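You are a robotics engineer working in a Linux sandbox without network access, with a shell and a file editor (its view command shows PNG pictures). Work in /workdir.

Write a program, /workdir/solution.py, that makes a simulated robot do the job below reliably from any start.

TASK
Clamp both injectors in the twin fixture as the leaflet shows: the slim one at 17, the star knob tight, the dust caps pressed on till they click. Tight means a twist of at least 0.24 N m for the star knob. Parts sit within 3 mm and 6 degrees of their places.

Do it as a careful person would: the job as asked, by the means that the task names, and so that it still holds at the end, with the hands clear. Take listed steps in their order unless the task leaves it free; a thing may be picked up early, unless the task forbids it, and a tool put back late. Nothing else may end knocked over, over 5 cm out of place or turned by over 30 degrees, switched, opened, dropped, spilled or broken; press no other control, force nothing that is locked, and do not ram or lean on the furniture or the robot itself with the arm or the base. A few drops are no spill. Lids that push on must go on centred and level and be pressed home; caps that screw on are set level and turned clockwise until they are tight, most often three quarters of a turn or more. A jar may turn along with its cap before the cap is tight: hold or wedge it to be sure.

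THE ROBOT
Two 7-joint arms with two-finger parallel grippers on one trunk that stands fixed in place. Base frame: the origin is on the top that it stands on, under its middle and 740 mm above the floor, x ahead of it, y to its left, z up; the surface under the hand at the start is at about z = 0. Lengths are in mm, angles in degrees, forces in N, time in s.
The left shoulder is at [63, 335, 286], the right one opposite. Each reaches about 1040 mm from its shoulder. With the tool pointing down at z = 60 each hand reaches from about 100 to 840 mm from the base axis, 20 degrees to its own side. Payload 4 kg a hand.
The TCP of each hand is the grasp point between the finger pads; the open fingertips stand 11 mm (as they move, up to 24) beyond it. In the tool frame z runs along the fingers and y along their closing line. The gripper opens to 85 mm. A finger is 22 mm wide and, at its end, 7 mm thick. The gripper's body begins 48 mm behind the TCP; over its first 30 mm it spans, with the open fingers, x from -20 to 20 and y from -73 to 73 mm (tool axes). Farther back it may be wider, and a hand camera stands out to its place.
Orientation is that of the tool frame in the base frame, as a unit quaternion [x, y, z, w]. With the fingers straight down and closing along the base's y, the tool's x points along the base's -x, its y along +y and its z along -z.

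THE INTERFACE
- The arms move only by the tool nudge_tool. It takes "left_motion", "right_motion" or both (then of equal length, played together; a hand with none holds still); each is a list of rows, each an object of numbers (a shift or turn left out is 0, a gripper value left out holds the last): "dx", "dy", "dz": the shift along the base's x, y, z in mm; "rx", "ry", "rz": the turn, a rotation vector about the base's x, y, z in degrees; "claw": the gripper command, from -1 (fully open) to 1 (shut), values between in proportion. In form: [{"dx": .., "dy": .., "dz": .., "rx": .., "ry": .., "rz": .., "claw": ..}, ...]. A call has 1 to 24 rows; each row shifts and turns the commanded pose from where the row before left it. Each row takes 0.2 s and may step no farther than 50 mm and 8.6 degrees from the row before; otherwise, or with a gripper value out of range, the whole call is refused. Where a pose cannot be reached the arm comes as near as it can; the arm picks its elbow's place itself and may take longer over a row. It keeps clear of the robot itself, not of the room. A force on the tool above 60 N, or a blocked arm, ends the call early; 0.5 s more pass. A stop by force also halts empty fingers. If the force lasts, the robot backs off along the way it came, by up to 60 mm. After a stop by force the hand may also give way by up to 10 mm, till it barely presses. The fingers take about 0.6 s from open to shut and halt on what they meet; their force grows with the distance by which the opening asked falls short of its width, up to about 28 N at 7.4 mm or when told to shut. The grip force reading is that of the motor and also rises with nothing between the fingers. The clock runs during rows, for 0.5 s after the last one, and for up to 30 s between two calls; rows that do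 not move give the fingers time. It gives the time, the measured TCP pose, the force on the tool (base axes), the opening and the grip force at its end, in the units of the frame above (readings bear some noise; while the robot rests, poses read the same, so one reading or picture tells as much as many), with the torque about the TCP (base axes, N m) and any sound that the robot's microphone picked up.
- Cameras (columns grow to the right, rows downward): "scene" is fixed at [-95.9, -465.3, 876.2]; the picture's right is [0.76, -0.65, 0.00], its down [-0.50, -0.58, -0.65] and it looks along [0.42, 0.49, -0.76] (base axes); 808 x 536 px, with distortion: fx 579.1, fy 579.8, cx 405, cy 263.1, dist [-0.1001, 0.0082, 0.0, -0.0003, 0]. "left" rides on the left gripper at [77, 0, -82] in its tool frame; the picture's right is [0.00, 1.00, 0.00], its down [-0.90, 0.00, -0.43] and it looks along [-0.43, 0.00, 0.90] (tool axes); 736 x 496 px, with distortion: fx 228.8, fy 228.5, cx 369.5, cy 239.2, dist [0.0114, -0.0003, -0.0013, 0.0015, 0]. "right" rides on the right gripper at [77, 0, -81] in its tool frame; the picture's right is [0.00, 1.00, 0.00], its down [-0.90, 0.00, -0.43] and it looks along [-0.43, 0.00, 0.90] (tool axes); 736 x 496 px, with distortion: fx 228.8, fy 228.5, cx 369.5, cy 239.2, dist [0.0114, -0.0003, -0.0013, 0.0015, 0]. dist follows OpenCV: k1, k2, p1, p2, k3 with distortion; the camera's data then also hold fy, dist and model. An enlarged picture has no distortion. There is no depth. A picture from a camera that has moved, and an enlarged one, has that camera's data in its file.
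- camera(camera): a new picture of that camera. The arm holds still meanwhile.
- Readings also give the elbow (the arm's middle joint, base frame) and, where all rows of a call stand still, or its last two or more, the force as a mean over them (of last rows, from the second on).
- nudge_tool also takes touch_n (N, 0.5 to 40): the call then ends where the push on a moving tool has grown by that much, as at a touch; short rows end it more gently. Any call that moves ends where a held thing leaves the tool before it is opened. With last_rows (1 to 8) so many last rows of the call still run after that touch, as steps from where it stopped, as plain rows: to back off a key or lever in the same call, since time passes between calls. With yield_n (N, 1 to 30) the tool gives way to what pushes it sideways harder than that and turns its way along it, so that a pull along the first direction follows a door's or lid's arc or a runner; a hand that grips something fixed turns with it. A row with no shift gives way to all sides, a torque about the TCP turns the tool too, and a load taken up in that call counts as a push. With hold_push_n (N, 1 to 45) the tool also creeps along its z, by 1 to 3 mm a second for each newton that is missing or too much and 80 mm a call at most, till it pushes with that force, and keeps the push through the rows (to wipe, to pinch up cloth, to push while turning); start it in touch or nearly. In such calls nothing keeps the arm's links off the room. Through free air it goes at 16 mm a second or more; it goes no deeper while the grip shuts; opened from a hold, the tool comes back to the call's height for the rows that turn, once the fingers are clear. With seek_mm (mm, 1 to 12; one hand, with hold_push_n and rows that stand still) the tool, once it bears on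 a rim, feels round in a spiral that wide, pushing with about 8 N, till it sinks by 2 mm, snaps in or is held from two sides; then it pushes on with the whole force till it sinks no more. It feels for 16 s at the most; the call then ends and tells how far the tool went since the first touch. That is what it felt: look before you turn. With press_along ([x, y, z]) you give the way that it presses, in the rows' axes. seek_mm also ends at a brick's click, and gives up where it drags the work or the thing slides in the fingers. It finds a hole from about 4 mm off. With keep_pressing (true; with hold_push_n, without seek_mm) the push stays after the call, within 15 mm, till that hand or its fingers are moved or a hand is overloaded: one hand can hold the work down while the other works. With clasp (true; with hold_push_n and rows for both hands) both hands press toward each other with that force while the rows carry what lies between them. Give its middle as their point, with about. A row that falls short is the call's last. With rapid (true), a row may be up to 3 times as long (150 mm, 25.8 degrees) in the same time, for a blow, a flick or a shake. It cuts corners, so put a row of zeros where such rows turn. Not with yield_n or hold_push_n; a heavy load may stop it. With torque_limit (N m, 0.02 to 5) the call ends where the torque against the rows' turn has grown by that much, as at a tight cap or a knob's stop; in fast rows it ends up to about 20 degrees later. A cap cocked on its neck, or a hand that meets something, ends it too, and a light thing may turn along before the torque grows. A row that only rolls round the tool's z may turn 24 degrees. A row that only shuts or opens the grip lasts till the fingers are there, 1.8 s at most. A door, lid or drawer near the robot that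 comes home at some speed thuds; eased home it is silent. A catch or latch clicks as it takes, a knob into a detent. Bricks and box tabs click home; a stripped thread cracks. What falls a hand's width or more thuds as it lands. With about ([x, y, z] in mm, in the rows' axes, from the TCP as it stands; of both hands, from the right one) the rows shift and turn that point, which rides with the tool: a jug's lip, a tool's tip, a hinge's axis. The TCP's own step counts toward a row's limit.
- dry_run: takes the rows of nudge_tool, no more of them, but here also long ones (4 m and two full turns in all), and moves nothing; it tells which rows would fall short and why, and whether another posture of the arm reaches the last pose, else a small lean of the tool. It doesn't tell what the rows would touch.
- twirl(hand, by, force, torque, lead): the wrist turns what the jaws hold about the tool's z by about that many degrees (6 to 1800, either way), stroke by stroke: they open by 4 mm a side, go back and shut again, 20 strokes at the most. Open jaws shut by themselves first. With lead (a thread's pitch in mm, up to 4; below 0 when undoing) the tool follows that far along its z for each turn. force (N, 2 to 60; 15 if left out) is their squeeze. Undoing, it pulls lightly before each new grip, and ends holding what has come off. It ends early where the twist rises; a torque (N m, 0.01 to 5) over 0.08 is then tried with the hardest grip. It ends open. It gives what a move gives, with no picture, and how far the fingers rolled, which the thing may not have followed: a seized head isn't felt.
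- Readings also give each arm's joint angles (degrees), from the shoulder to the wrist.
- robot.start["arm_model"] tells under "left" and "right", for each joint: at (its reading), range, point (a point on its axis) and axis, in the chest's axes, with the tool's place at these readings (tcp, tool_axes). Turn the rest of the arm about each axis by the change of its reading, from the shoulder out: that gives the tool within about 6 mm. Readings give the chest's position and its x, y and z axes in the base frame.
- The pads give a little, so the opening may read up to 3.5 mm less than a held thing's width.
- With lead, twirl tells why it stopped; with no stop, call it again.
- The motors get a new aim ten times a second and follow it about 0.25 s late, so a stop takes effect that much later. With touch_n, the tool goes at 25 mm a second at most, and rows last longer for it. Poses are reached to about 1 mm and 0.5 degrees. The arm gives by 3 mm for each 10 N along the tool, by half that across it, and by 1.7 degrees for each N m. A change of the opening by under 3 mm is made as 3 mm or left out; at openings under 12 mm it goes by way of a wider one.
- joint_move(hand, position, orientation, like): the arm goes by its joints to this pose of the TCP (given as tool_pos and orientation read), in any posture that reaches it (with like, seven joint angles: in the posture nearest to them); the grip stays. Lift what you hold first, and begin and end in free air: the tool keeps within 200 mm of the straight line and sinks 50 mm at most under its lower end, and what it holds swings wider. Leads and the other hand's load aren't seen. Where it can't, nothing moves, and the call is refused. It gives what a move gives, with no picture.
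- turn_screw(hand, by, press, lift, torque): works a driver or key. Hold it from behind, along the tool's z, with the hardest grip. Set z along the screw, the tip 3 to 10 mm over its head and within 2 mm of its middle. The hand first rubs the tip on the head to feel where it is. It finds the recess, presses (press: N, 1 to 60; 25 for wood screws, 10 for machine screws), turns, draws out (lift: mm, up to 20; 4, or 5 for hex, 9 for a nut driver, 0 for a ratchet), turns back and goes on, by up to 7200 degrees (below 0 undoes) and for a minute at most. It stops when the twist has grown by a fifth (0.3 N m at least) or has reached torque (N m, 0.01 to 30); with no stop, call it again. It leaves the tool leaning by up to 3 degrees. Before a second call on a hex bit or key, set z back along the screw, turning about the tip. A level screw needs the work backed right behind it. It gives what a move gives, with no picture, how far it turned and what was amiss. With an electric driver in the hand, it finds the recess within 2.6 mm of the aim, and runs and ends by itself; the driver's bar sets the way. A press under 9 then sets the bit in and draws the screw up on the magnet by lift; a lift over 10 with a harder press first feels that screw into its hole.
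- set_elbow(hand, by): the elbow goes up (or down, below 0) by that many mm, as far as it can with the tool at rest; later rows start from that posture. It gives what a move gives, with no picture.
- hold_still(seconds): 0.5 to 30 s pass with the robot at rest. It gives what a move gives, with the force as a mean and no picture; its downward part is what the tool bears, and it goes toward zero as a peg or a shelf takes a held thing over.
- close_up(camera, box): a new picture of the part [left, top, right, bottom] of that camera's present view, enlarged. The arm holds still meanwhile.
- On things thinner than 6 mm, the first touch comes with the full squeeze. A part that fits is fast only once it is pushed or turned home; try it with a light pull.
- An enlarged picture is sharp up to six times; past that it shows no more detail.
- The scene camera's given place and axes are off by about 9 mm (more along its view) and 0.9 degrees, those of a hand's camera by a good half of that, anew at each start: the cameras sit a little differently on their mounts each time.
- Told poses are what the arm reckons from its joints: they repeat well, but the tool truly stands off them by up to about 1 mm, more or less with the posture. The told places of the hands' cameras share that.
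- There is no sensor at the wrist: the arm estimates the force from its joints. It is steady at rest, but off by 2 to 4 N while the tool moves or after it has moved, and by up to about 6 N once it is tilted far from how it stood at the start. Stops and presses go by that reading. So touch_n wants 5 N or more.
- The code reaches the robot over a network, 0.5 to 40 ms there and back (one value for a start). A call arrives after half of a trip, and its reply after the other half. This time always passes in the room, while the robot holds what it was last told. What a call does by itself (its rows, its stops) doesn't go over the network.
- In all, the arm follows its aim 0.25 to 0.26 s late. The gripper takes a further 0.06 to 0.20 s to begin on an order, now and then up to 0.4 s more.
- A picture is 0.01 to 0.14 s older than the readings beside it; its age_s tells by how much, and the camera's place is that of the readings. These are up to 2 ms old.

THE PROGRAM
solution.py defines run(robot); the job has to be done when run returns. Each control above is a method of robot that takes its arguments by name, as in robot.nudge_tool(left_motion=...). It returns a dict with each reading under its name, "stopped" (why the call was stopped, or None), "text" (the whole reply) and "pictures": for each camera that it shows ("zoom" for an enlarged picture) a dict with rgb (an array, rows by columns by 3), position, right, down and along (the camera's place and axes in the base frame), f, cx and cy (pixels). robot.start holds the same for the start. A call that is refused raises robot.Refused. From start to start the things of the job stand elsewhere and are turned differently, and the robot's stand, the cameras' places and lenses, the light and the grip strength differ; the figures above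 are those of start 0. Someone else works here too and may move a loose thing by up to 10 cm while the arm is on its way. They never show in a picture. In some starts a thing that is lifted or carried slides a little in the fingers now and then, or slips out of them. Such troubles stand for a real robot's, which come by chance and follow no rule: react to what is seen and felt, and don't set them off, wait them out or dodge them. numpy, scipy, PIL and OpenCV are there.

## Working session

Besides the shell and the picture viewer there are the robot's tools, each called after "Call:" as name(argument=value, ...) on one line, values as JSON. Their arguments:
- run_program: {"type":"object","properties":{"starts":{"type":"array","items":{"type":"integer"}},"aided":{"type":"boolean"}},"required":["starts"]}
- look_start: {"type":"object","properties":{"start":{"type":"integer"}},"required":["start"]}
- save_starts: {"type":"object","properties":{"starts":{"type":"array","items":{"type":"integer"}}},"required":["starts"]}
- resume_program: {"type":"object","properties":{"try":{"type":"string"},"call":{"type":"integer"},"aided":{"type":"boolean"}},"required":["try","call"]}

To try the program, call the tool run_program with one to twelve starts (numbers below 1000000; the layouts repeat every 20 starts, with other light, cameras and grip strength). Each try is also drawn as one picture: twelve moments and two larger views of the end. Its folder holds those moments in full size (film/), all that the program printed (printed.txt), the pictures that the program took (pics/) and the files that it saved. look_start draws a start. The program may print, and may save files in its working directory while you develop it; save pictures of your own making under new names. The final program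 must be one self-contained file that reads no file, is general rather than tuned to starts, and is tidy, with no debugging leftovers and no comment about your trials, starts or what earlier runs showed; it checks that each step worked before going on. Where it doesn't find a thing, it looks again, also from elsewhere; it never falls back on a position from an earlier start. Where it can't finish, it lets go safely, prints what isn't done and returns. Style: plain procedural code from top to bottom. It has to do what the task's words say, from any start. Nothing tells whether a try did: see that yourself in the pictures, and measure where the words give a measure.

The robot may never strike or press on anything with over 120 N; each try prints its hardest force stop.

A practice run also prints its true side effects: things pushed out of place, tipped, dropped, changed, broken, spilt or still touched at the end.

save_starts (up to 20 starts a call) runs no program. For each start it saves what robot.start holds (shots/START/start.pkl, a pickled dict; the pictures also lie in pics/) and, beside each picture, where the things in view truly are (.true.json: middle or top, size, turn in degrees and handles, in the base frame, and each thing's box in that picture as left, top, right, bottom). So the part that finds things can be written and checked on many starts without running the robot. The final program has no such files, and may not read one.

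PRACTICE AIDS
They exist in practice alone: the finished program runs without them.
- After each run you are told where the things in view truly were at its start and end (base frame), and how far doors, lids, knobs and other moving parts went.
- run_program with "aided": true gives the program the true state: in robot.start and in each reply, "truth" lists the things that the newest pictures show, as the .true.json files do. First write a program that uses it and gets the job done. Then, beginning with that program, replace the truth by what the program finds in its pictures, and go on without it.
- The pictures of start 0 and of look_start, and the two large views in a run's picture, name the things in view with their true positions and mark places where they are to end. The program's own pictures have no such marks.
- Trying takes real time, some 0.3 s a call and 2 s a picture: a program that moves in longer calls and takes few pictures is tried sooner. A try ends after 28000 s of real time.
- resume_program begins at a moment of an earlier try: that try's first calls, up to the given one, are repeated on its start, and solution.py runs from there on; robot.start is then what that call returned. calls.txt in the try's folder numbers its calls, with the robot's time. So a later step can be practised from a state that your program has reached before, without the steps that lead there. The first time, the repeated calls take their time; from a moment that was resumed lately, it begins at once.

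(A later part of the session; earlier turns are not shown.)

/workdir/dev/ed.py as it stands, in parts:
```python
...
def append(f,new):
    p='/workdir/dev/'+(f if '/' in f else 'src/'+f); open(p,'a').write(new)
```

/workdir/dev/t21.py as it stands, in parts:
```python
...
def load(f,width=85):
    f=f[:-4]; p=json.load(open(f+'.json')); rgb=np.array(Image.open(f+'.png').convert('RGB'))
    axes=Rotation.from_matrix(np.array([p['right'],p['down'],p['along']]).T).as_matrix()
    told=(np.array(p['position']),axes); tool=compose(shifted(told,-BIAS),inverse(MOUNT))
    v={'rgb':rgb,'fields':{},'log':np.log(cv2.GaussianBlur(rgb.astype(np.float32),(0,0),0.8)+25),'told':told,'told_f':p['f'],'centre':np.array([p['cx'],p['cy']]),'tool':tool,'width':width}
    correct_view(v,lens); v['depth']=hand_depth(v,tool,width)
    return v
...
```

Call:
run_program(starts=[303,304,305,306,307,310,315,317])

```text
start 303: the program ran to its end; ended at 835 s after 377 calls; force stops 0; side effects: none; picture: runs/035_start303/film.png
truly, at the start (base frame, mm): spray chamber middle [314.0, 163.0, 30.0], turned 78.0 degrees; nozzle seat ring middle [418.0, 315.0, 5.0], turned -123.0 degrees; narrow clamping sleeve middle [105.0, 68.0, 16.0], turned 164.0 degrees; slim injector middle [310.0, 329.0, 64.0], turned -120.0 degrees; spray chamber middle [205.0, 27.0, 30.0], turned -73.0 degrees; nozzle seat ring middle [376.0, 419.0, 5.0], turned 52.0 degrees; wide clamping sleeve middle [420.0, -132.0, 16.0], turned -19.0 degrees; thick injector middle [276.0, 270.0, 64.0], turned -120.0 degrees; clamp bridge middle [463.0, -258.0, 18.0], turned -96.0 degrees; clamp washer middle [386.0, -203.0, 14.0], turned -69.0 degrees; inlet dust cap middle [174.0, -431.0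, 8.0], turned 51.0 degrees; inlet dust cap middle [203.0, -263.0, 8.0], turned -116.0 degrees; star knob middle [336.0, -324.0, 15.0], turned -172.0 degrees; washer perch middle [386.0, -203.0, 6.0], turned -69.0 degrees; clamp rest middle [463.0, -258.0, 7.0], turned -96.0 degrees; injector fixture leaflet middle [600.0, 79.0, 133.0], turned -82.0 degrees
truly, at the end (base frame, mm): spray chamber middle [335.0, 47.0, 44.0], turned -172.0 degrees; nozzle seat ring middle [336.0, -57.0, 48.0], turned -87.0 degrees; narrow clamping sleeve middle [336.0, 47.0, 70.0], turned -127.0 degrees; slim injector middle [336.0, 47.0, 95.0], turned 170.0 degrees; spray chamber middle [335.0, -57.0, 44.0], turned 30.0 degrees; nozzle seat ring middle [336.0, 47.0, 48.0], turned 28.0 degrees; wide clamping sleeve middle [336.0, -57.0, 70.0], turned 53.0 degrees; thick injector middle [336.0, -57.0, 95.0], turned -90.0 degrees; clamp bridge middle [335.0, -5.0, 128.0], turned 90.0 degrees; clamp washer middle [335.0, -5.0, 135.0], turned -150.0 degrees; inlet dust cap middle [336.0, -57.0, 149.0], turned 2.0 degrees; inlet dust cap middle [336.0, 47.0, 149.0], turned -27.0 degrees; star knob middle [335.0, -5.0, 152.0], turned 162.0 degrees; spacer collar middle [275.0, -605.0, 5.0], turned -90.0 degrees; square-bore drive hub middle [305.0, -725.0, 13.0], turned -78.0 degrees; thread guard cap middle [350.0, -600.0, 7.0], turned -90.0 degrees
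Both injectors are clamped, the knob is tight and both caps have clicked.

start 304: the program ran to its end; ended at 868 s after 426 calls; force stops 0; side effects: none; picture: runs/035_start304/film.png
truly, at the start (base frame, mm): spray chamber middle [450.0, 82.0, 30.0], turned -132.0 degrees; nozzle seat ring middle [355.0, 552.0, 5.0], turned -27.0 degrees; narrow clamping sleeve middle [125.0, 169.0, 16.0], turned 146.0 degrees; slim injector middle [327.0, 484.0, 64.0], turned -86.0 degrees; spray chamber middle [151.0, 369.0, 30.0], turned 7.0 degrees; nozzle seat ring middle [258.0, 340.0, 5.0], turned 29.0 degrees; wide clamping sleeve middle [87.0, 3.0, 16.0], turned -147.0 degrees; thick injector middle [332.0, 416.0, 64.0], turned -86.0 degrees; clamp bridge middle [450.0, -34.0, 18.0], turned -95.0 degrees; clamp washer middle [336.0, 34.0, 14.0], turned -61.0 degrees; inlet dust cap middle [276.0, -15.0, 8.0], turned 57.0 degrees; inlet dust cap middle [433.0, -144.0, 8.0], turned 19.0 degrees; star knob middle [323.0, -96.0, 15.0], turned 76.0 degrees; injector fixture leaflet middle [607.0, 229.0, 133.0], turned -88.0 degrees; clamp rest middle [450.0, -34.0, 7.0], turned -95.0 degrees; injector rack middle [330.0, 448.0, 26.0], turned -86.0 degrees
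truly, at the end (base frame, mm): spray chamber middle [335.0, 247.0, 44.0], turned -70.0 degrees; nozzle seat ring middle [336.0, 247.0, 48.0], turned -27.0 degrees; narrow clamping sleeve middle [336.0, 247.0, 70.0], turned -45.0 degrees; slim injector middle [335.0, 246.0, 95.0], turned 110.0 degrees; spray chamber middle [335.0, 143.0, 44.0], turned -45.0 degrees; nozzle seat ring middle [335.0, 143.0, 48.0], turned 53.0 degrees; wide clamping sleeve middle [335.0, 143.0, 70.0], turned 63.0 degrees; thick injector middle [335.0, 143.0, 95.0], turned -90.0 degrees; clamp bridge middle [335.0, 195.0, 128.0], turned -90.0 degrees; clamp washer middle [335.0, 195.0, 135.0], turned 0.0 degrees; inlet dust cap middle [335.0, 142.0, 149.0], turned -12.0 degrees; inlet dust cap middle [335.0, 246.0, 149.0], turned 49.0 degrees; star knob middle [335.0, 195.0, 152.0], turned 110.0 degrees; square-bore drive hub middle [305.0, -525.0, 13.0], turned -78.0 degrees; injector rack middle [330.0, 448.0, 26.0], turned -86.0 degrees; spacer collar middle [275.0, -405.0, 5.0], turned -90.0 degrees
Both injectors are clamped, the knob is tight and both caps have clicked.

start 305: the program ran to its end; ended at 788 s after 366 calls; force stops 0; side effects: none; picture: runs/035_start305/film.png
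truly, at the start (base frame, mm): spray chamber middle [216.0, 207.0, 30.0], turned 95.0 degrees; nozzle seat ring middle [160.0, 58.0, 5.0], turned 21.0 degrees; narrow clamping sleeve middle [460.0, 59.0, 16.0], turned 165.0 degrees; slim injector middle [437.0, 287.0, 64.0], turned -104.0 degrees; spray chamber middle [338.0, 164.0, 30.0], turned -120.0 degrees; nozzle seat ring middle [453.0, 117.0, 5.0], turned -36.0 degrees; wide clamping sleeve middle [438.0, -71.0, 16.0], turned 14.0 degrees; thick injector middle [421.0, 221.0, 64.0], turned -104.0 degrees; clamp bridge middle [438.0, -225.0, 18.0], turned -100.0 degrees; clamp washer middle [243.0, -114.0, 14.0], turned -96.0 degrees; inlet dust cap middle [181.0, -217.0, 8.0], turned -83.0 degrees; inlet dust cap middle [178.0, -408.0, 8.0], turned 90.0 degrees; star knob middle [290.0, -294.0, 15.0], turned -87.0 degrees; injector rack middle [429.0, 252.0, 26.0], turned -104.0 degrees; injector fixture leaflet middle [618.0, -12.0, 133.0], turned -92.0 degrees; washer perch middle [243.0, -114.0, 6.0], turned -96.0 degrees
truly, at the end (base frame, mm): spray chamber middle [335.0, -57.0, 44.0], turned 3.0 degrees; nozzle seat ring middle [335.0, -57.0, 48.0], turned 118.0 degrees; narrow clamping sleeve middle [335.0, 47.0, 70.0], turned 175.0 degrees; slim injector middle [335.0, 47.0, 95.0], turned -91.0 degrees; spray chamber middle [335.0, 47.0, 44.0], turned 22.0 degrees; nozzle seat ring middle [335.0, 47.0, 48.0], turned 104.0 degrees; wide clamping sleeve middle [335.0, -57.0, 70.0], turned 24.0 degrees; thick injector middle [335.0, -57.0, 95.0], turned -91.0 degrees; clamp bridge middle [335.0, -5.0, 128.0], turned 90.0 degrees; clamp washer middle [335.0, -5.0, 135.0], turned -81.0 degrees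; inlet dust cap middle [336.0, -57.0, 149.0], turned 6.0 degrees; inlet dust cap middle [335.0, 47.0, 149.0], turned 110.0 degrees; star knob middle [335.0, -5.0, 152.0], turned -113.0 degrees; spacer collar middle [275.0, -605.0, 5.0], turned -90.0 degrees; square-bore drive hub middle [305.0, -725.0, 13.0], turned -78.0 degrees; thread guard cap middle [350.0, -600.0, 7.0], turned -90.0 degrees
Both injectors are clamped, the knob is tight and both caps have clicked.

start 306: the program ran to its end; ended at 780 s after 371 calls; force stops 0; side effects: none; picture: runs/035_start306/film.png
truly, at the start (base frame, mm): spray chamber middle [302.0, 411.0, 30.0], turned 6.0 degrees; nozzle seat ring middle [225.0, 431.0, 5.0], turned -89.0 degrees; narrow clamping sleeve middle [500.0, -188.0, 16.0], turned -10.0 degrees; slim injector middle [489.0, 348.0, 64.0], turned -96.0 degrees; spray chamber middle [226.0, 90.0, 30.0], turned -83.0 degrees; nozzle seat ring middle [307.0, 329.0, 5.0], turned -132.0 degrees; wide clamping sleeve middle [215.0, -100.0, 16.0], turned 104.0 degrees; thick injector middle [482.0, 280.0, 64.0], turned -96.0 degrees; clamp bridge middle [415.0, -110.0, 18.0], turned -93.0 degrees; clamp washer middle [447.0, 47.0, 14.0], turned -105.0 degrees; inlet dust cap middle [284.0, -152.0, 8.0], turned -142.0 degrees; inlet dust cap middle [242.0, -277.0, 8.0], turned -19.0 degrees; star knob middle [243.0, -35.0, 15.0], turned 166.0 degrees; washer perch middle [447.0, 47.0, 6.0], turned -105.0 degrees; clamp rest middle [415.0, -110.0, 7.0], turned -93.0 degrees; injector fixture leaflet middle [629.0, 145.0, 133.0], turned -90.0 degrees
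truly, at the end (base frame, mm): spray chamber middle [335.0, 93.0, 44.0], turned -15.0 degrees; nozzle seat ring middle [335.0, 94.0, 48.0], turned 67.0 degrees; narrow clamping sleeve middle [335.0, 197.0, 70.0], turned 30.0 degrees; slim injector middle [336.0, 197.0, 95.0], turned -90.0 degrees; spray chamber middle [335.0, 197.0, 44.0], turned 16.0 degrees; nozzle seat ring middle [335.0, 197.0, 48.0], turned 154.0 degrees; wide clamping sleeve middle [335.0, 93.0, 70.0], turned -145.0 degrees; thick injector middle [335.0, 93.0, 95.0], turned 180.0 degrees; clamp bridge middle [335.0, 145.0, 128.0], turned -90.0 degrees; clamp washer middle [335.0, 145.0, 135.0], turned -180.0 degrees; inlet dust cap middle [336.0, 197.0, 149.0], turned -52.0 degrees; inlet dust cap middle [335.0, 93.0, 149.0], turned 72.0 degrees; star knob middle [335.0, 145.0, 152.0], turned 166.0 degrees; square-bore drive hub middle [305.0, -575.0, 13.0], turned -78.0 degrees; spacer collar middle [275.0, -455.0, 5.0], turned -90.0 degrees
Both injectors are clamped, the knob is tight and both caps have clicked.

start 307: the program ran to its end; ended at 850 s after 402 calls; force stops 0; side effects: none; picture: runs/035_start307/film.png
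truly, at the start (base frame, mm): spray chamber middle [230.0, -12.0, 30.0], turned 10.0 degrees; nozzle seat ring middle [274.0, 395.0, 5.0], turned 37.0 degrees; narrow clamping sleeve middle [481.0, 134.0, 16.0], turned 12.0 degrees; slim injector middle [373.0, 394.0, 64.0], turned -92.0 degrees; spray chamber middle [393.0, 238.0, 30.0], turned 117.0 degrees; nozzle seat ring middle [169.0, 191.0, 5.0], turned -16.0 degrees; wide clamping sleeve middle [230.0, -102.0, 16.0], turned -79.0 degrees; thick injector middle [371.0, 326.0, 64.0], turned -92.0 degrees; clamp bridge middle [462.0, -161.0, 18.0], turned -73.0 degrees; clamp washer middle [468.0, 25.0, 14.0], turned -109.0 degrees; inlet dust cap middle [203.0, -206.0, 8.0], turned -150.0 degrees; inlet dust cap middle [345.0, -265.0, 8.0], turned -162.0 degrees; star knob middle [299.0, -195.0, 15.0], turned -50.0 degrees; injector fixture leaflet middle [622.0, 78.0, 133.0], turned -91.0 degrees; injector rack middle [372.0, 358.0, 26.0], turned -92.0 degrees; washer perch middle [468.0, 25.0, 6.0], turned -109.0 degrees
truly, at the end (base frame, mm): spray chamber middle [335.0, 147.0, 44.0], turned -80.0 degrees; nozzle seat ring middle [334.0, 43.0, 48.0], turned 148.0 degrees; narrow clamping sleeve middle [335.0, 146.0, 70.0], turned 74.0 degrees; slim injector middle [335.0, 146.0, 95.0], turned -90.0 degrees; spray chamber middle [335.0, 43.0, 44.0], turned 166.0 degrees; nozzle seat ring middle [335.0, 146.0, 48.0], turned -72.0 degrees; wide clamping sleeve middle [334.0, 43.0, 70.0], turned -11.0 degrees; thick injector middle [334.0, 43.0, 95.0], turned -90.0 degrees; clamp bridge middle [335.0, 95.0, 128.0], turned 90.0 degrees; clamp washer middle [335.0, 95.0, 135.0], turned -140.0 degrees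; inlet dust cap middle [334.0, 43.0, 149.0], turned -61.0 degrees; inlet dust cap middle [335.0, 147.0, 149.0], turned 18.0 degrees; star knob middle [335.0, 95.0, 152.0], turned -19.0 degrees; square-bore drive hub middle [305.0, -625.0, 13.0], turned -78.0 degrees; spacer collar middle [275.0, -505.0, 5.0], turned -90.0 degrees; thread guard cap middle [350.0, -500.0, 7.0], turned -90.0 degrees
Both injectors are clamped, the knob is tight and both caps have clicked.

start 310: the program ran to its end; ended at 790 s after 352 calls; force stops 0; side effects: none; picture: runs/035_start310/film.png
truly, at the start (base frame, mm): spray chamber middle [126.0, -95.0, 30.0], turned -83.0 degrees; nozzle seat ring middle [414.0, 81.0, 5.0], turned -178.0 degrees; narrow clamping sleeve middle [145.0, -40.0, 16.0], turned 161.0 degrees; slim injector middle [289.0, 278.0, 64.0], turned -64.0 degrees; spray chamber middle [355.0, 143.0, 30.0], turned -98.0 degrees; nozzle seat ring middle [262.0, 90.0, 5.0], turned 164.0 degrees; wide clamping sleeve middle [227.0, -94.0, 16.0], turned 48.0 degrees; thick injector middle [318.0, 217.0, 64.0], turned -64.0 degrees; clamp bridge middle [465.0, -291.0, 18.0], turned -109.0 degrees; clamp washer middle [236.0, -205.0, 14.0], turned -61.0 degrees; inlet dust cap middle [308.0, -368.0, 8.0], turned 121.0 degrees; inlet dust cap middle [375.0, -344.0, 8.0], turned 100.0 degrees; star knob middle [319.0, -251.0, 15.0], turned -49.0 degrees; injector fixture leaflet middle [572.0, 41.0, 133.0], turned -89.0 degrees; washer perch middle [236.0, -205.0, 6.0], turned -61.0 degrees; clamp rest middle [465.0, -291.0, 7.0], turned -109.0 degrees
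truly, at the end (base frame, mm): spray chamber middle [335.0, -57.0, 44.0], turned 19.0 degrees; nozzle seat ring middle [335.0, 46.0, 48.0], turned -63.0 degrees; narrow clamping sleeve middle [335.0, 46.0, 70.0], turned 140.0 degrees; slim injector middle [335.0, 46.0, 95.0], turned -90.0 degrees; spray chamber middle [335.0, 47.0, 44.0], turned -89.0 degrees; wide clamping sleeve middle [335.0, -57.0, 70.0], turned -3.0 degrees; thick injector middle [335.0, -57.0, 95.0], turned -160.0 degrees; clamp bridge middle [335.0, -5.0, 128.0], turned 90.0 degrees; clamp washer middle [335.0, -5.0, 135.0], turned 139.0 degrees; inlet dust cap middle [335.0, -57.0, 149.0], turned 180.0 degrees; inlet dust cap middle [335.0, 46.0, 149.0], turned 150.0 degrees; star knob middle [335.0, -5.0, 152.0], turned -15.0 degrees; spacer collar middle [275.0, -605.0, 5.0], turned -90.0 degrees; square-bore drive hub middle [305.0, -725.0, 13.0], turned -78.0 degrees; thread guard cap middle [350.0, -600.0, 7.0], turned -90.0 degrees
Both injectors are clamped, the knob is tight and both caps have clicked.

start 315: the program ran to its end; ended at 900 s after 417 calls; force stops 0; side effects: none; picture: runs/035_start315/film.png
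truly, at the start (base frame, mm): spray chamber middle [357.0, -30.0, 30.0], turned -65.0 degrees; nozzle seat ring middle [211.0, 256.0, 5.0], turned 30.0 degrees; narrow clamping sleeve middle [137.0, 158.0, 16.0], turned 14.0 degrees; slim injector middle [323.0, 265.0, 64.0], turned -65.0 degrees; spray chamber middle [187.0, 517.0, 30.0], turned -39.0 degrees; nozzle seat ring middle [175.0, 383.0, 5.0], turned -54.0 degrees; wide clamping sleeve middle [182.0, -371.0, 16.0], turned 8.0 degrees; thick injector middle [352.0, 203.0, 64.0], turned -65.0 degrees; clamp bridge middle [380.0, -187.0, 18.0], turned -86.0 degrees; clamp washer middle [132.0, -21.0, 14.0], turned -88.0 degrees; inlet dust cap middle [160.0, -166.0, 8.0], turned 154.0 degrees; inlet dust cap middle [114.0, -106.0, 8.0], turned 132.0 degrees; star knob middle [211.0, -213.0, 15.0], turned -66.0 degrees; clamp rest middle [380.0, -187.0, 7.0], turned -86.0 degrees; injector fixture leaflet middle [520.0, 167.0, 133.0], turned -88.0 degrees; drive pin middle [325.0, -497.0, 26.0], turned -90.0 degrees
truly, at the end (base frame, mm): spray chamber middle [235.0, 147.0, 44.0], turned -37.0 degrees; nozzle seat ring middle [235.0, 146.0, 48.0], turned -91.0 degrees; narrow clamping sleeve middle [235.0, 146.0, 70.0], turned 143.0 degrees; slim injector middle [235.0, 146.0, 95.0], turned -91.0 degrees; spray chamber middle [235.0, 43.0, 44.0], turned -161.0 degrees; nozzle seat ring middle [235.0, 43.0, 48.0], turned 27.0 degrees; wide clamping sleeve middle [235.0, 43.0, 70.0], turned 37.0 degrees; thick injector middle [235.0, 43.0, 95.0], turned -90.0 degrees; clamp bridge middle [235.0, 95.0, 128.0], turned -90.0 degrees; clamp washer middle [235.0, 95.0, 135.0], turned -28.0 degrees;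 inlet dust cap middle [235.0, 43.0, 149.0], turned -116.0 degrees; star knob middle [235.0, 95.0, 152.0], turned -76.0 degrees; square-bore drive hub middle [205.0, -625.0, 13.0], turned -78.0 degrees; spacer collar middle [175.0, -505.0, 5.0], turned -90.0 degrees; drive pin middle [325.0, -623.0, 26.0], turned -90.0 degrees; drive pin middle [325.0, -581.0, 26.0], turned -90.0 degrees
Both injectors are clamped, the knob is tight and both caps have clicked.

start 317: the program ran to its end; ended at 831 s after 386 calls; force stops 0; side effects: none; picture: runs/035_start317/film.png
truly, at the start (base frame, mm): spray chamber middle [371.0, 243.0, 30.0], turned 94.0 degrees; nozzle seat ring middle [222.0, 325.0, 5.0], turned 9.0 degrees; narrow clamping sleeve middle [183.0, -140.0, 16.0], turned 143.0 degrees; slim injector middle [478.0, 314.0, 64.0], turned -113.0 degrees; spray chamber middle [205.0, 39.0, 30.0], turned 30.0 degrees; nozzle seat ring middle [321.0, 418.0, 5.0], turned -15.0 degrees; wide clamping sleeve middle [323.0, -306.0, 16.0], turned 73.0 degrees; thick injector middle [451.0, 251.0, 64.0], turned -113.0 degrees; clamp bridge middle [437.0, -35.0, 18.0], turned -82.0 degrees; clamp washer middle [250.0, -69.0, 14.0], turned -113.0 degrees; inlet dust cap middle [248.0, -178.0, 8.0], turned -7.0 degrees; inlet dust cap middle [453.0, -178.0, 8.0], turned -27.0 degrees; star knob middle [389.0, -157.0, 15.0], turned -38.0 degrees; clamp rest middle [437.0, -35.0, 7.0], turned -82.0 degrees; injector fixture leaflet middle [629.0, 95.0, 133.0], turned -90.0 degrees; injector rack middle [464.0, 281.0, 26.0], turned -113.0 degrees
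truly, at the end (base frame, mm): spray chamber middle [335.0, 43.0, 44.0], turned 142.0 degrees; nozzle seat ring middle [335.0, 43.0, 48.0], turned -127.0 degrees; narrow clamping sleeve middle [336.0, 147.0, 70.0], turned -126.0 degrees; slim injector middle [336.0, 147.0, 95.0], turned -120.0 degrees; spray chamber middle [335.0, 147.0, 44.0], turned -62.0 degrees; nozzle seat ring middle [336.0, 147.0, 48.0], turned 6.0 degrees; wide clamping sleeve middle [335.0, 43.0, 70.0], turned 114.0 degrees; thick injector middle [335.0, 43.0, 95.0], turned -70.0 degrees; clamp bridge middle [335.0, 94.0, 128.0], turned -90.0 degrees; clamp washer middle [335.0, 95.0, 135.0], turned -140.0 degrees; inlet dust cap middle [335.0, 43.0, 149.0], turned 82.0 degrees; inlet dust cap middle [336.0, 147.0, 149.0], turned 12.0 degrees; star knob middle [335.0, 95.0, 152.0], turned -53.0 degrees; square-bore drive hub middle [305.0, -625.0, 13.0], turned -78.0 degrees; spacer collar middle [275.0, -505.0, 5.0], turned -90.0 degrees; thread guard cap middle [350.0, -500.0, 7.0], turned -90.0 degrees
Both injectors are clamped, the knob is tight and both caps have clicked.
```

```bash
cd /workdir; python3 - <<'E'
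import glob,json,numpy as np
from PIL import Image, ImageDraw
ev=[]
for d in sorted(glob.glob('runs/03[45]_start*')):
    fs=sorted(glob.glob(d+'/pics/*_zoom.json')); info=[json.load(open(f)) for f in fs]
    f0=min(i['f'] for i in info)
    wide=[k for k,i in enumerate(info) if i['f']<f0*1.08][9:]
    print(d[5:],len(fs),wide)
    ev+=[(d,k) for k in wide]
w,h=180,121
m=Image.new('RGB',(w*9,h*len(ev)))
for r,(d,k) in enumerate(ev):
    fs=sorted(glob.glob(d+'/pics/*_zoom.png'))
    for c,f in enumerate(fs[k-5:k+4]):
        im=Image.open(f).convert('RGB').resize((w,h),Image.LANCZOS); ImageDraw.Draw(im).text((2,2),d[-3:]+' '+f.split('/')[-1][:3],fill=(255,0,255))
        m.paste(im,(w*c,h*r))
m.save('pics/sheet2.png')
w,h,c=128,86,14
rows=[]
for d in ('034_start302','035_start310','035_start315','034_start316'):
    fs=sorted(glob.glob('runs/'+d+'/pics/*_zoom.png'))[21:]
    fs=fs[:28] if d[-3:]!='315' else fs[-28:]
    b=Image.new('RGB',(w*c,h*2+8))
    for i,f in enumerate(fs):
        im=Image.open(f).convert('RGB').resize((w,h),Image.LANCZOS); ImageDraw.Draw(im).text((2,2),d[-3:]+' '+f.split('/')[-1][:3],fill=(255,0,255)); b.paste(im,(w*(i%c),h*(i//c)))
    rows.append(np.array(b))
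Image.fromarray(np.vstack(rows)).save('pics/sheet3.png')
E
md5sum solution.py runs/03[45]*/solution.py | cut -c1-32 | sort | uniq -c
```

```text
034_start300 76 []
034_start301 77 [35]
034_start302 74 []
034_start308 77 []
034_start309 79 []
034_start311 81 [27, 35]
034_start316 76 []
034_start318 79 [29]
035_start303 77 [43]
035_start304 82 [37]
035_start305 73 []
035_start306 76 []
035_start307 82 [40]
035_start310 73 []
035_start315 83 [48, 49]
035_start317 73 []
     17 eec1ab8514eacd774113269fc4006065
```

View /workdir/pics/sheet3.png

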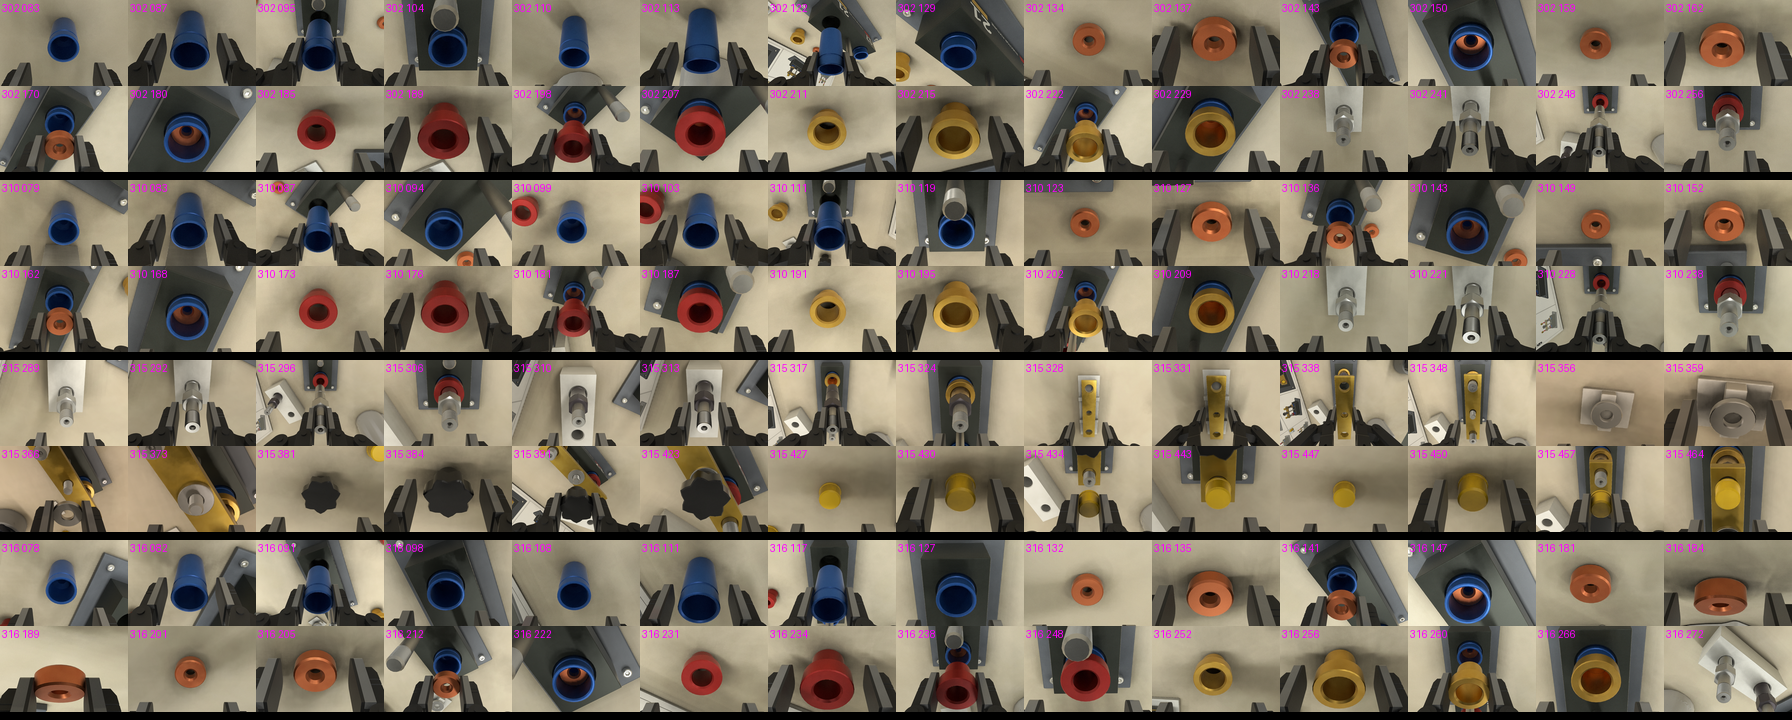

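View /workdir/pics/sheet2.png

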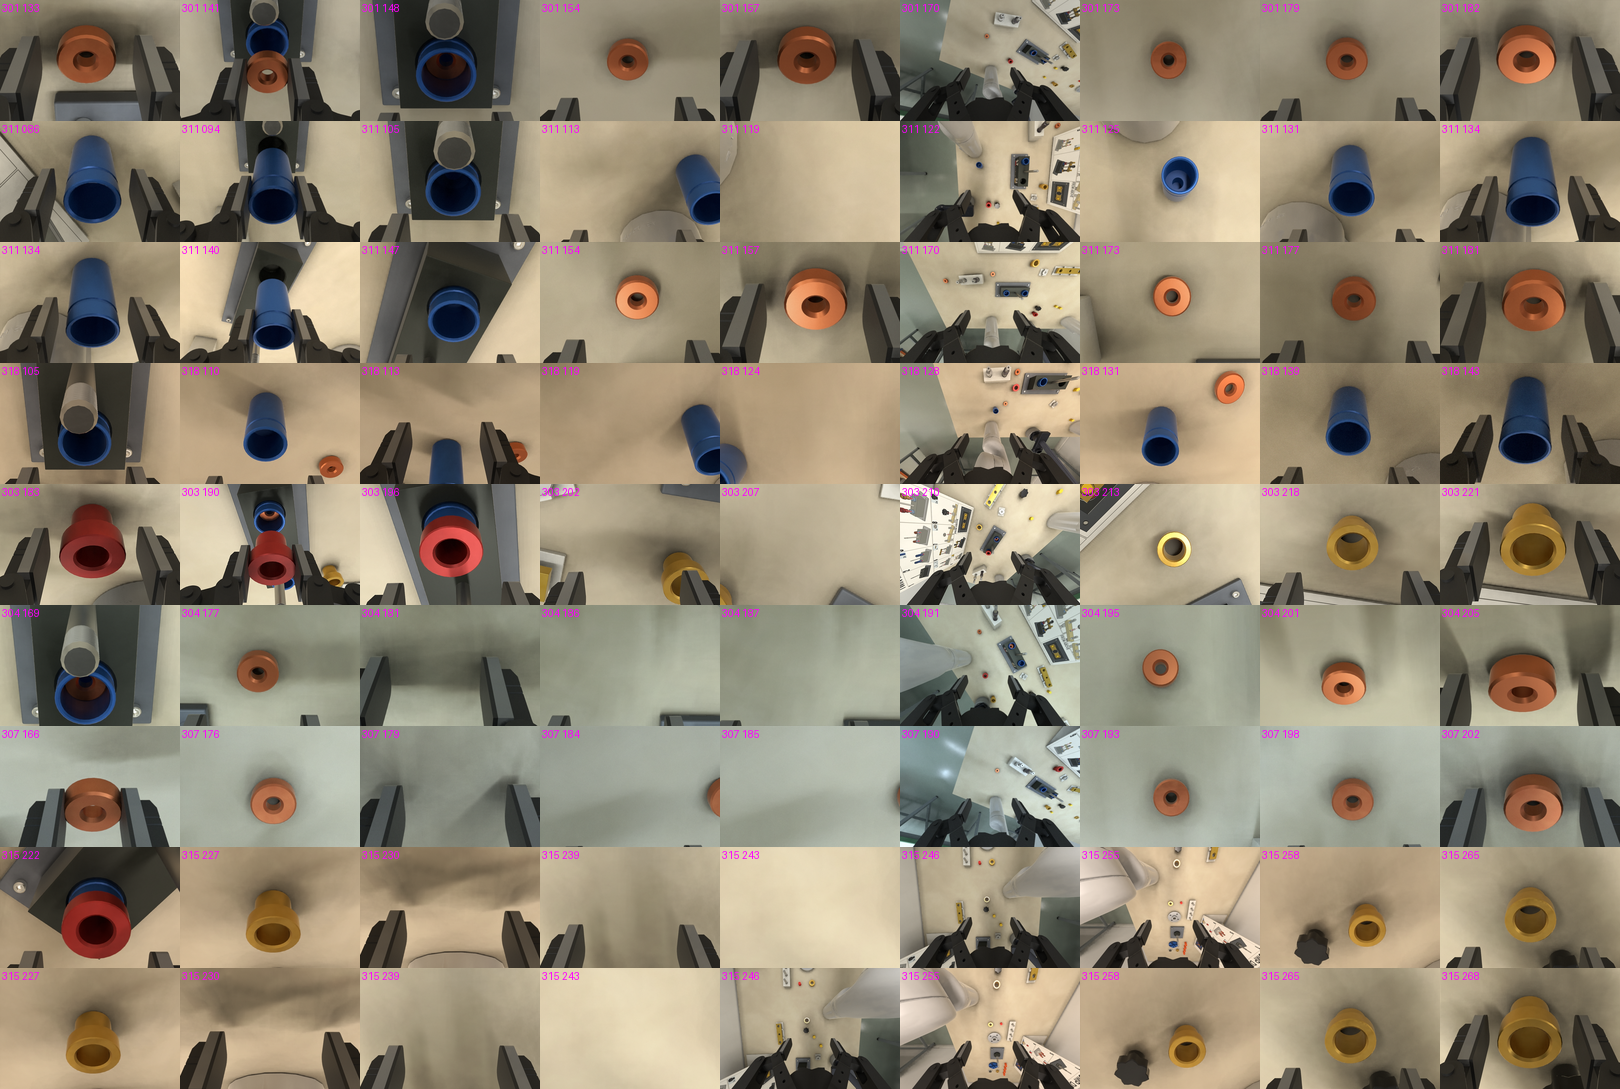

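```bash
cd /workdir; python3 - <<'E'
import glob,numpy as np
from PIL import Image, ImageDraw
w,h,c=98,66,20
rows=[]
for d in ('034_start300','034_start302','035_start306','034_start308','034_start309','035_start304','035_start307'):
    fs=sorted(glob.glob('runs/'+d+'/pics/*_zoom.png'))[21:]
    b=Image.new('RGB',(w*c,h*((len(fs)+c-1)//c)+8))
    for i,f in enumerate(fs):
        im=Image.open(f).convert('RGB').resize((w,h),Image.LANCZOS); ImageDraw.Draw(im).text((2,2),d[-3:]+' '+f.split('/')[-1][:3],fill=(255,0,255)); b.paste(im,(w*(i%c),h*(i//c)))
    rows.append(np.array(b))
Image.fromarray(np.vstack(rows)).save('pics/sheet3.png')
E
cmp solution.py dev/final_v2.py && echo same
```

```text
same
```

View /workdir/pics/sheet3.png

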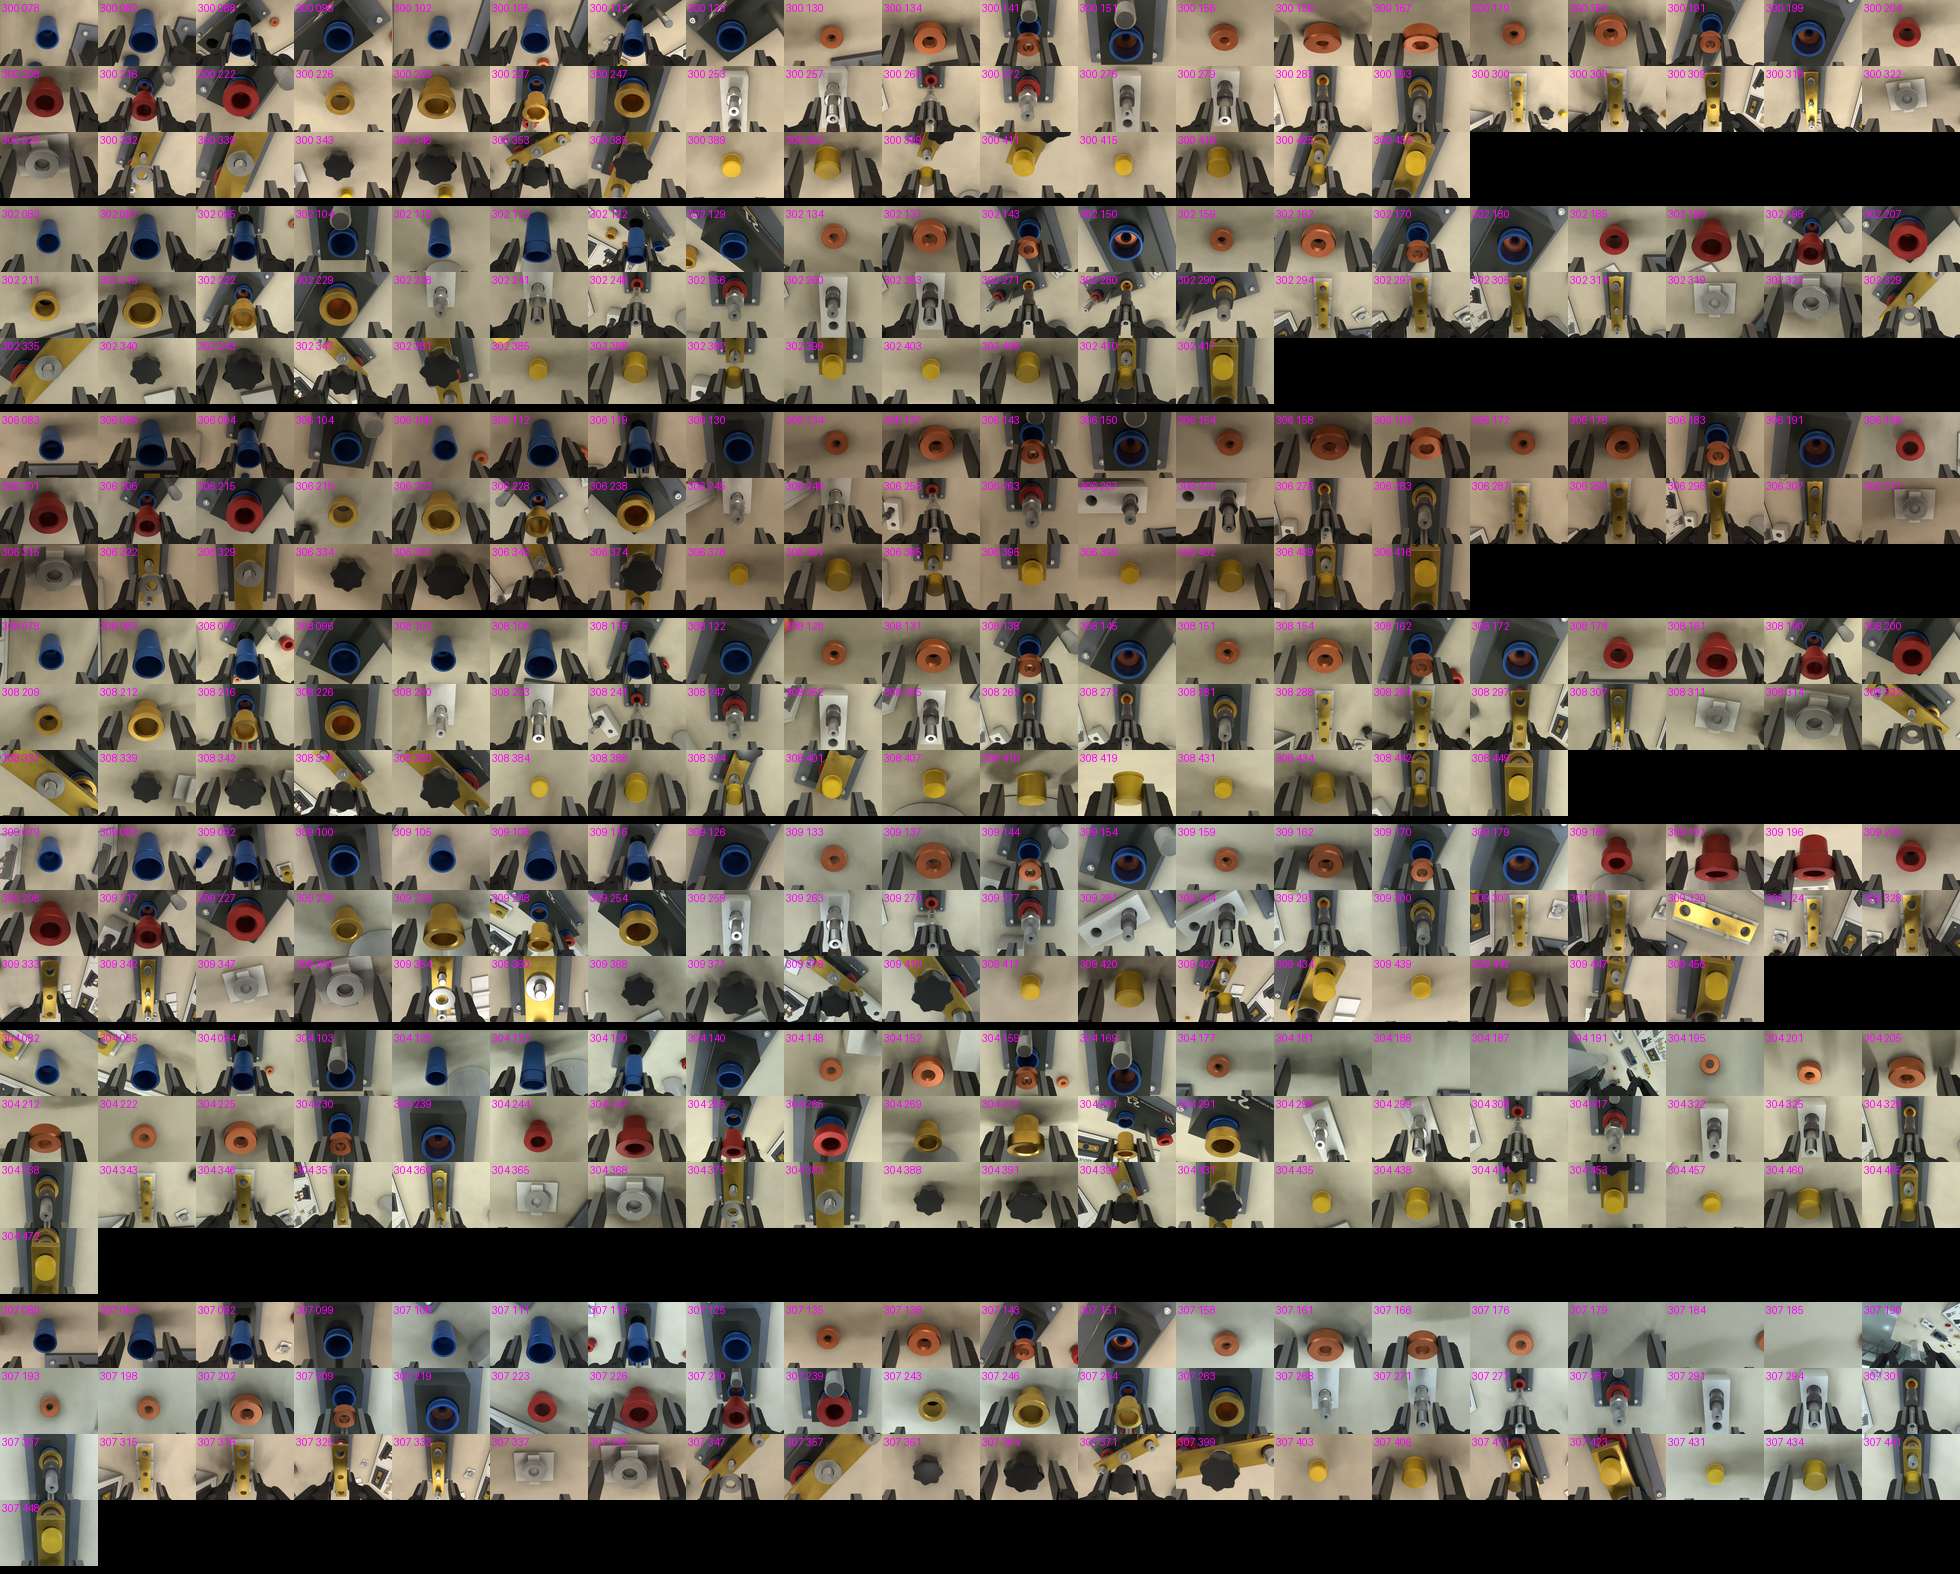

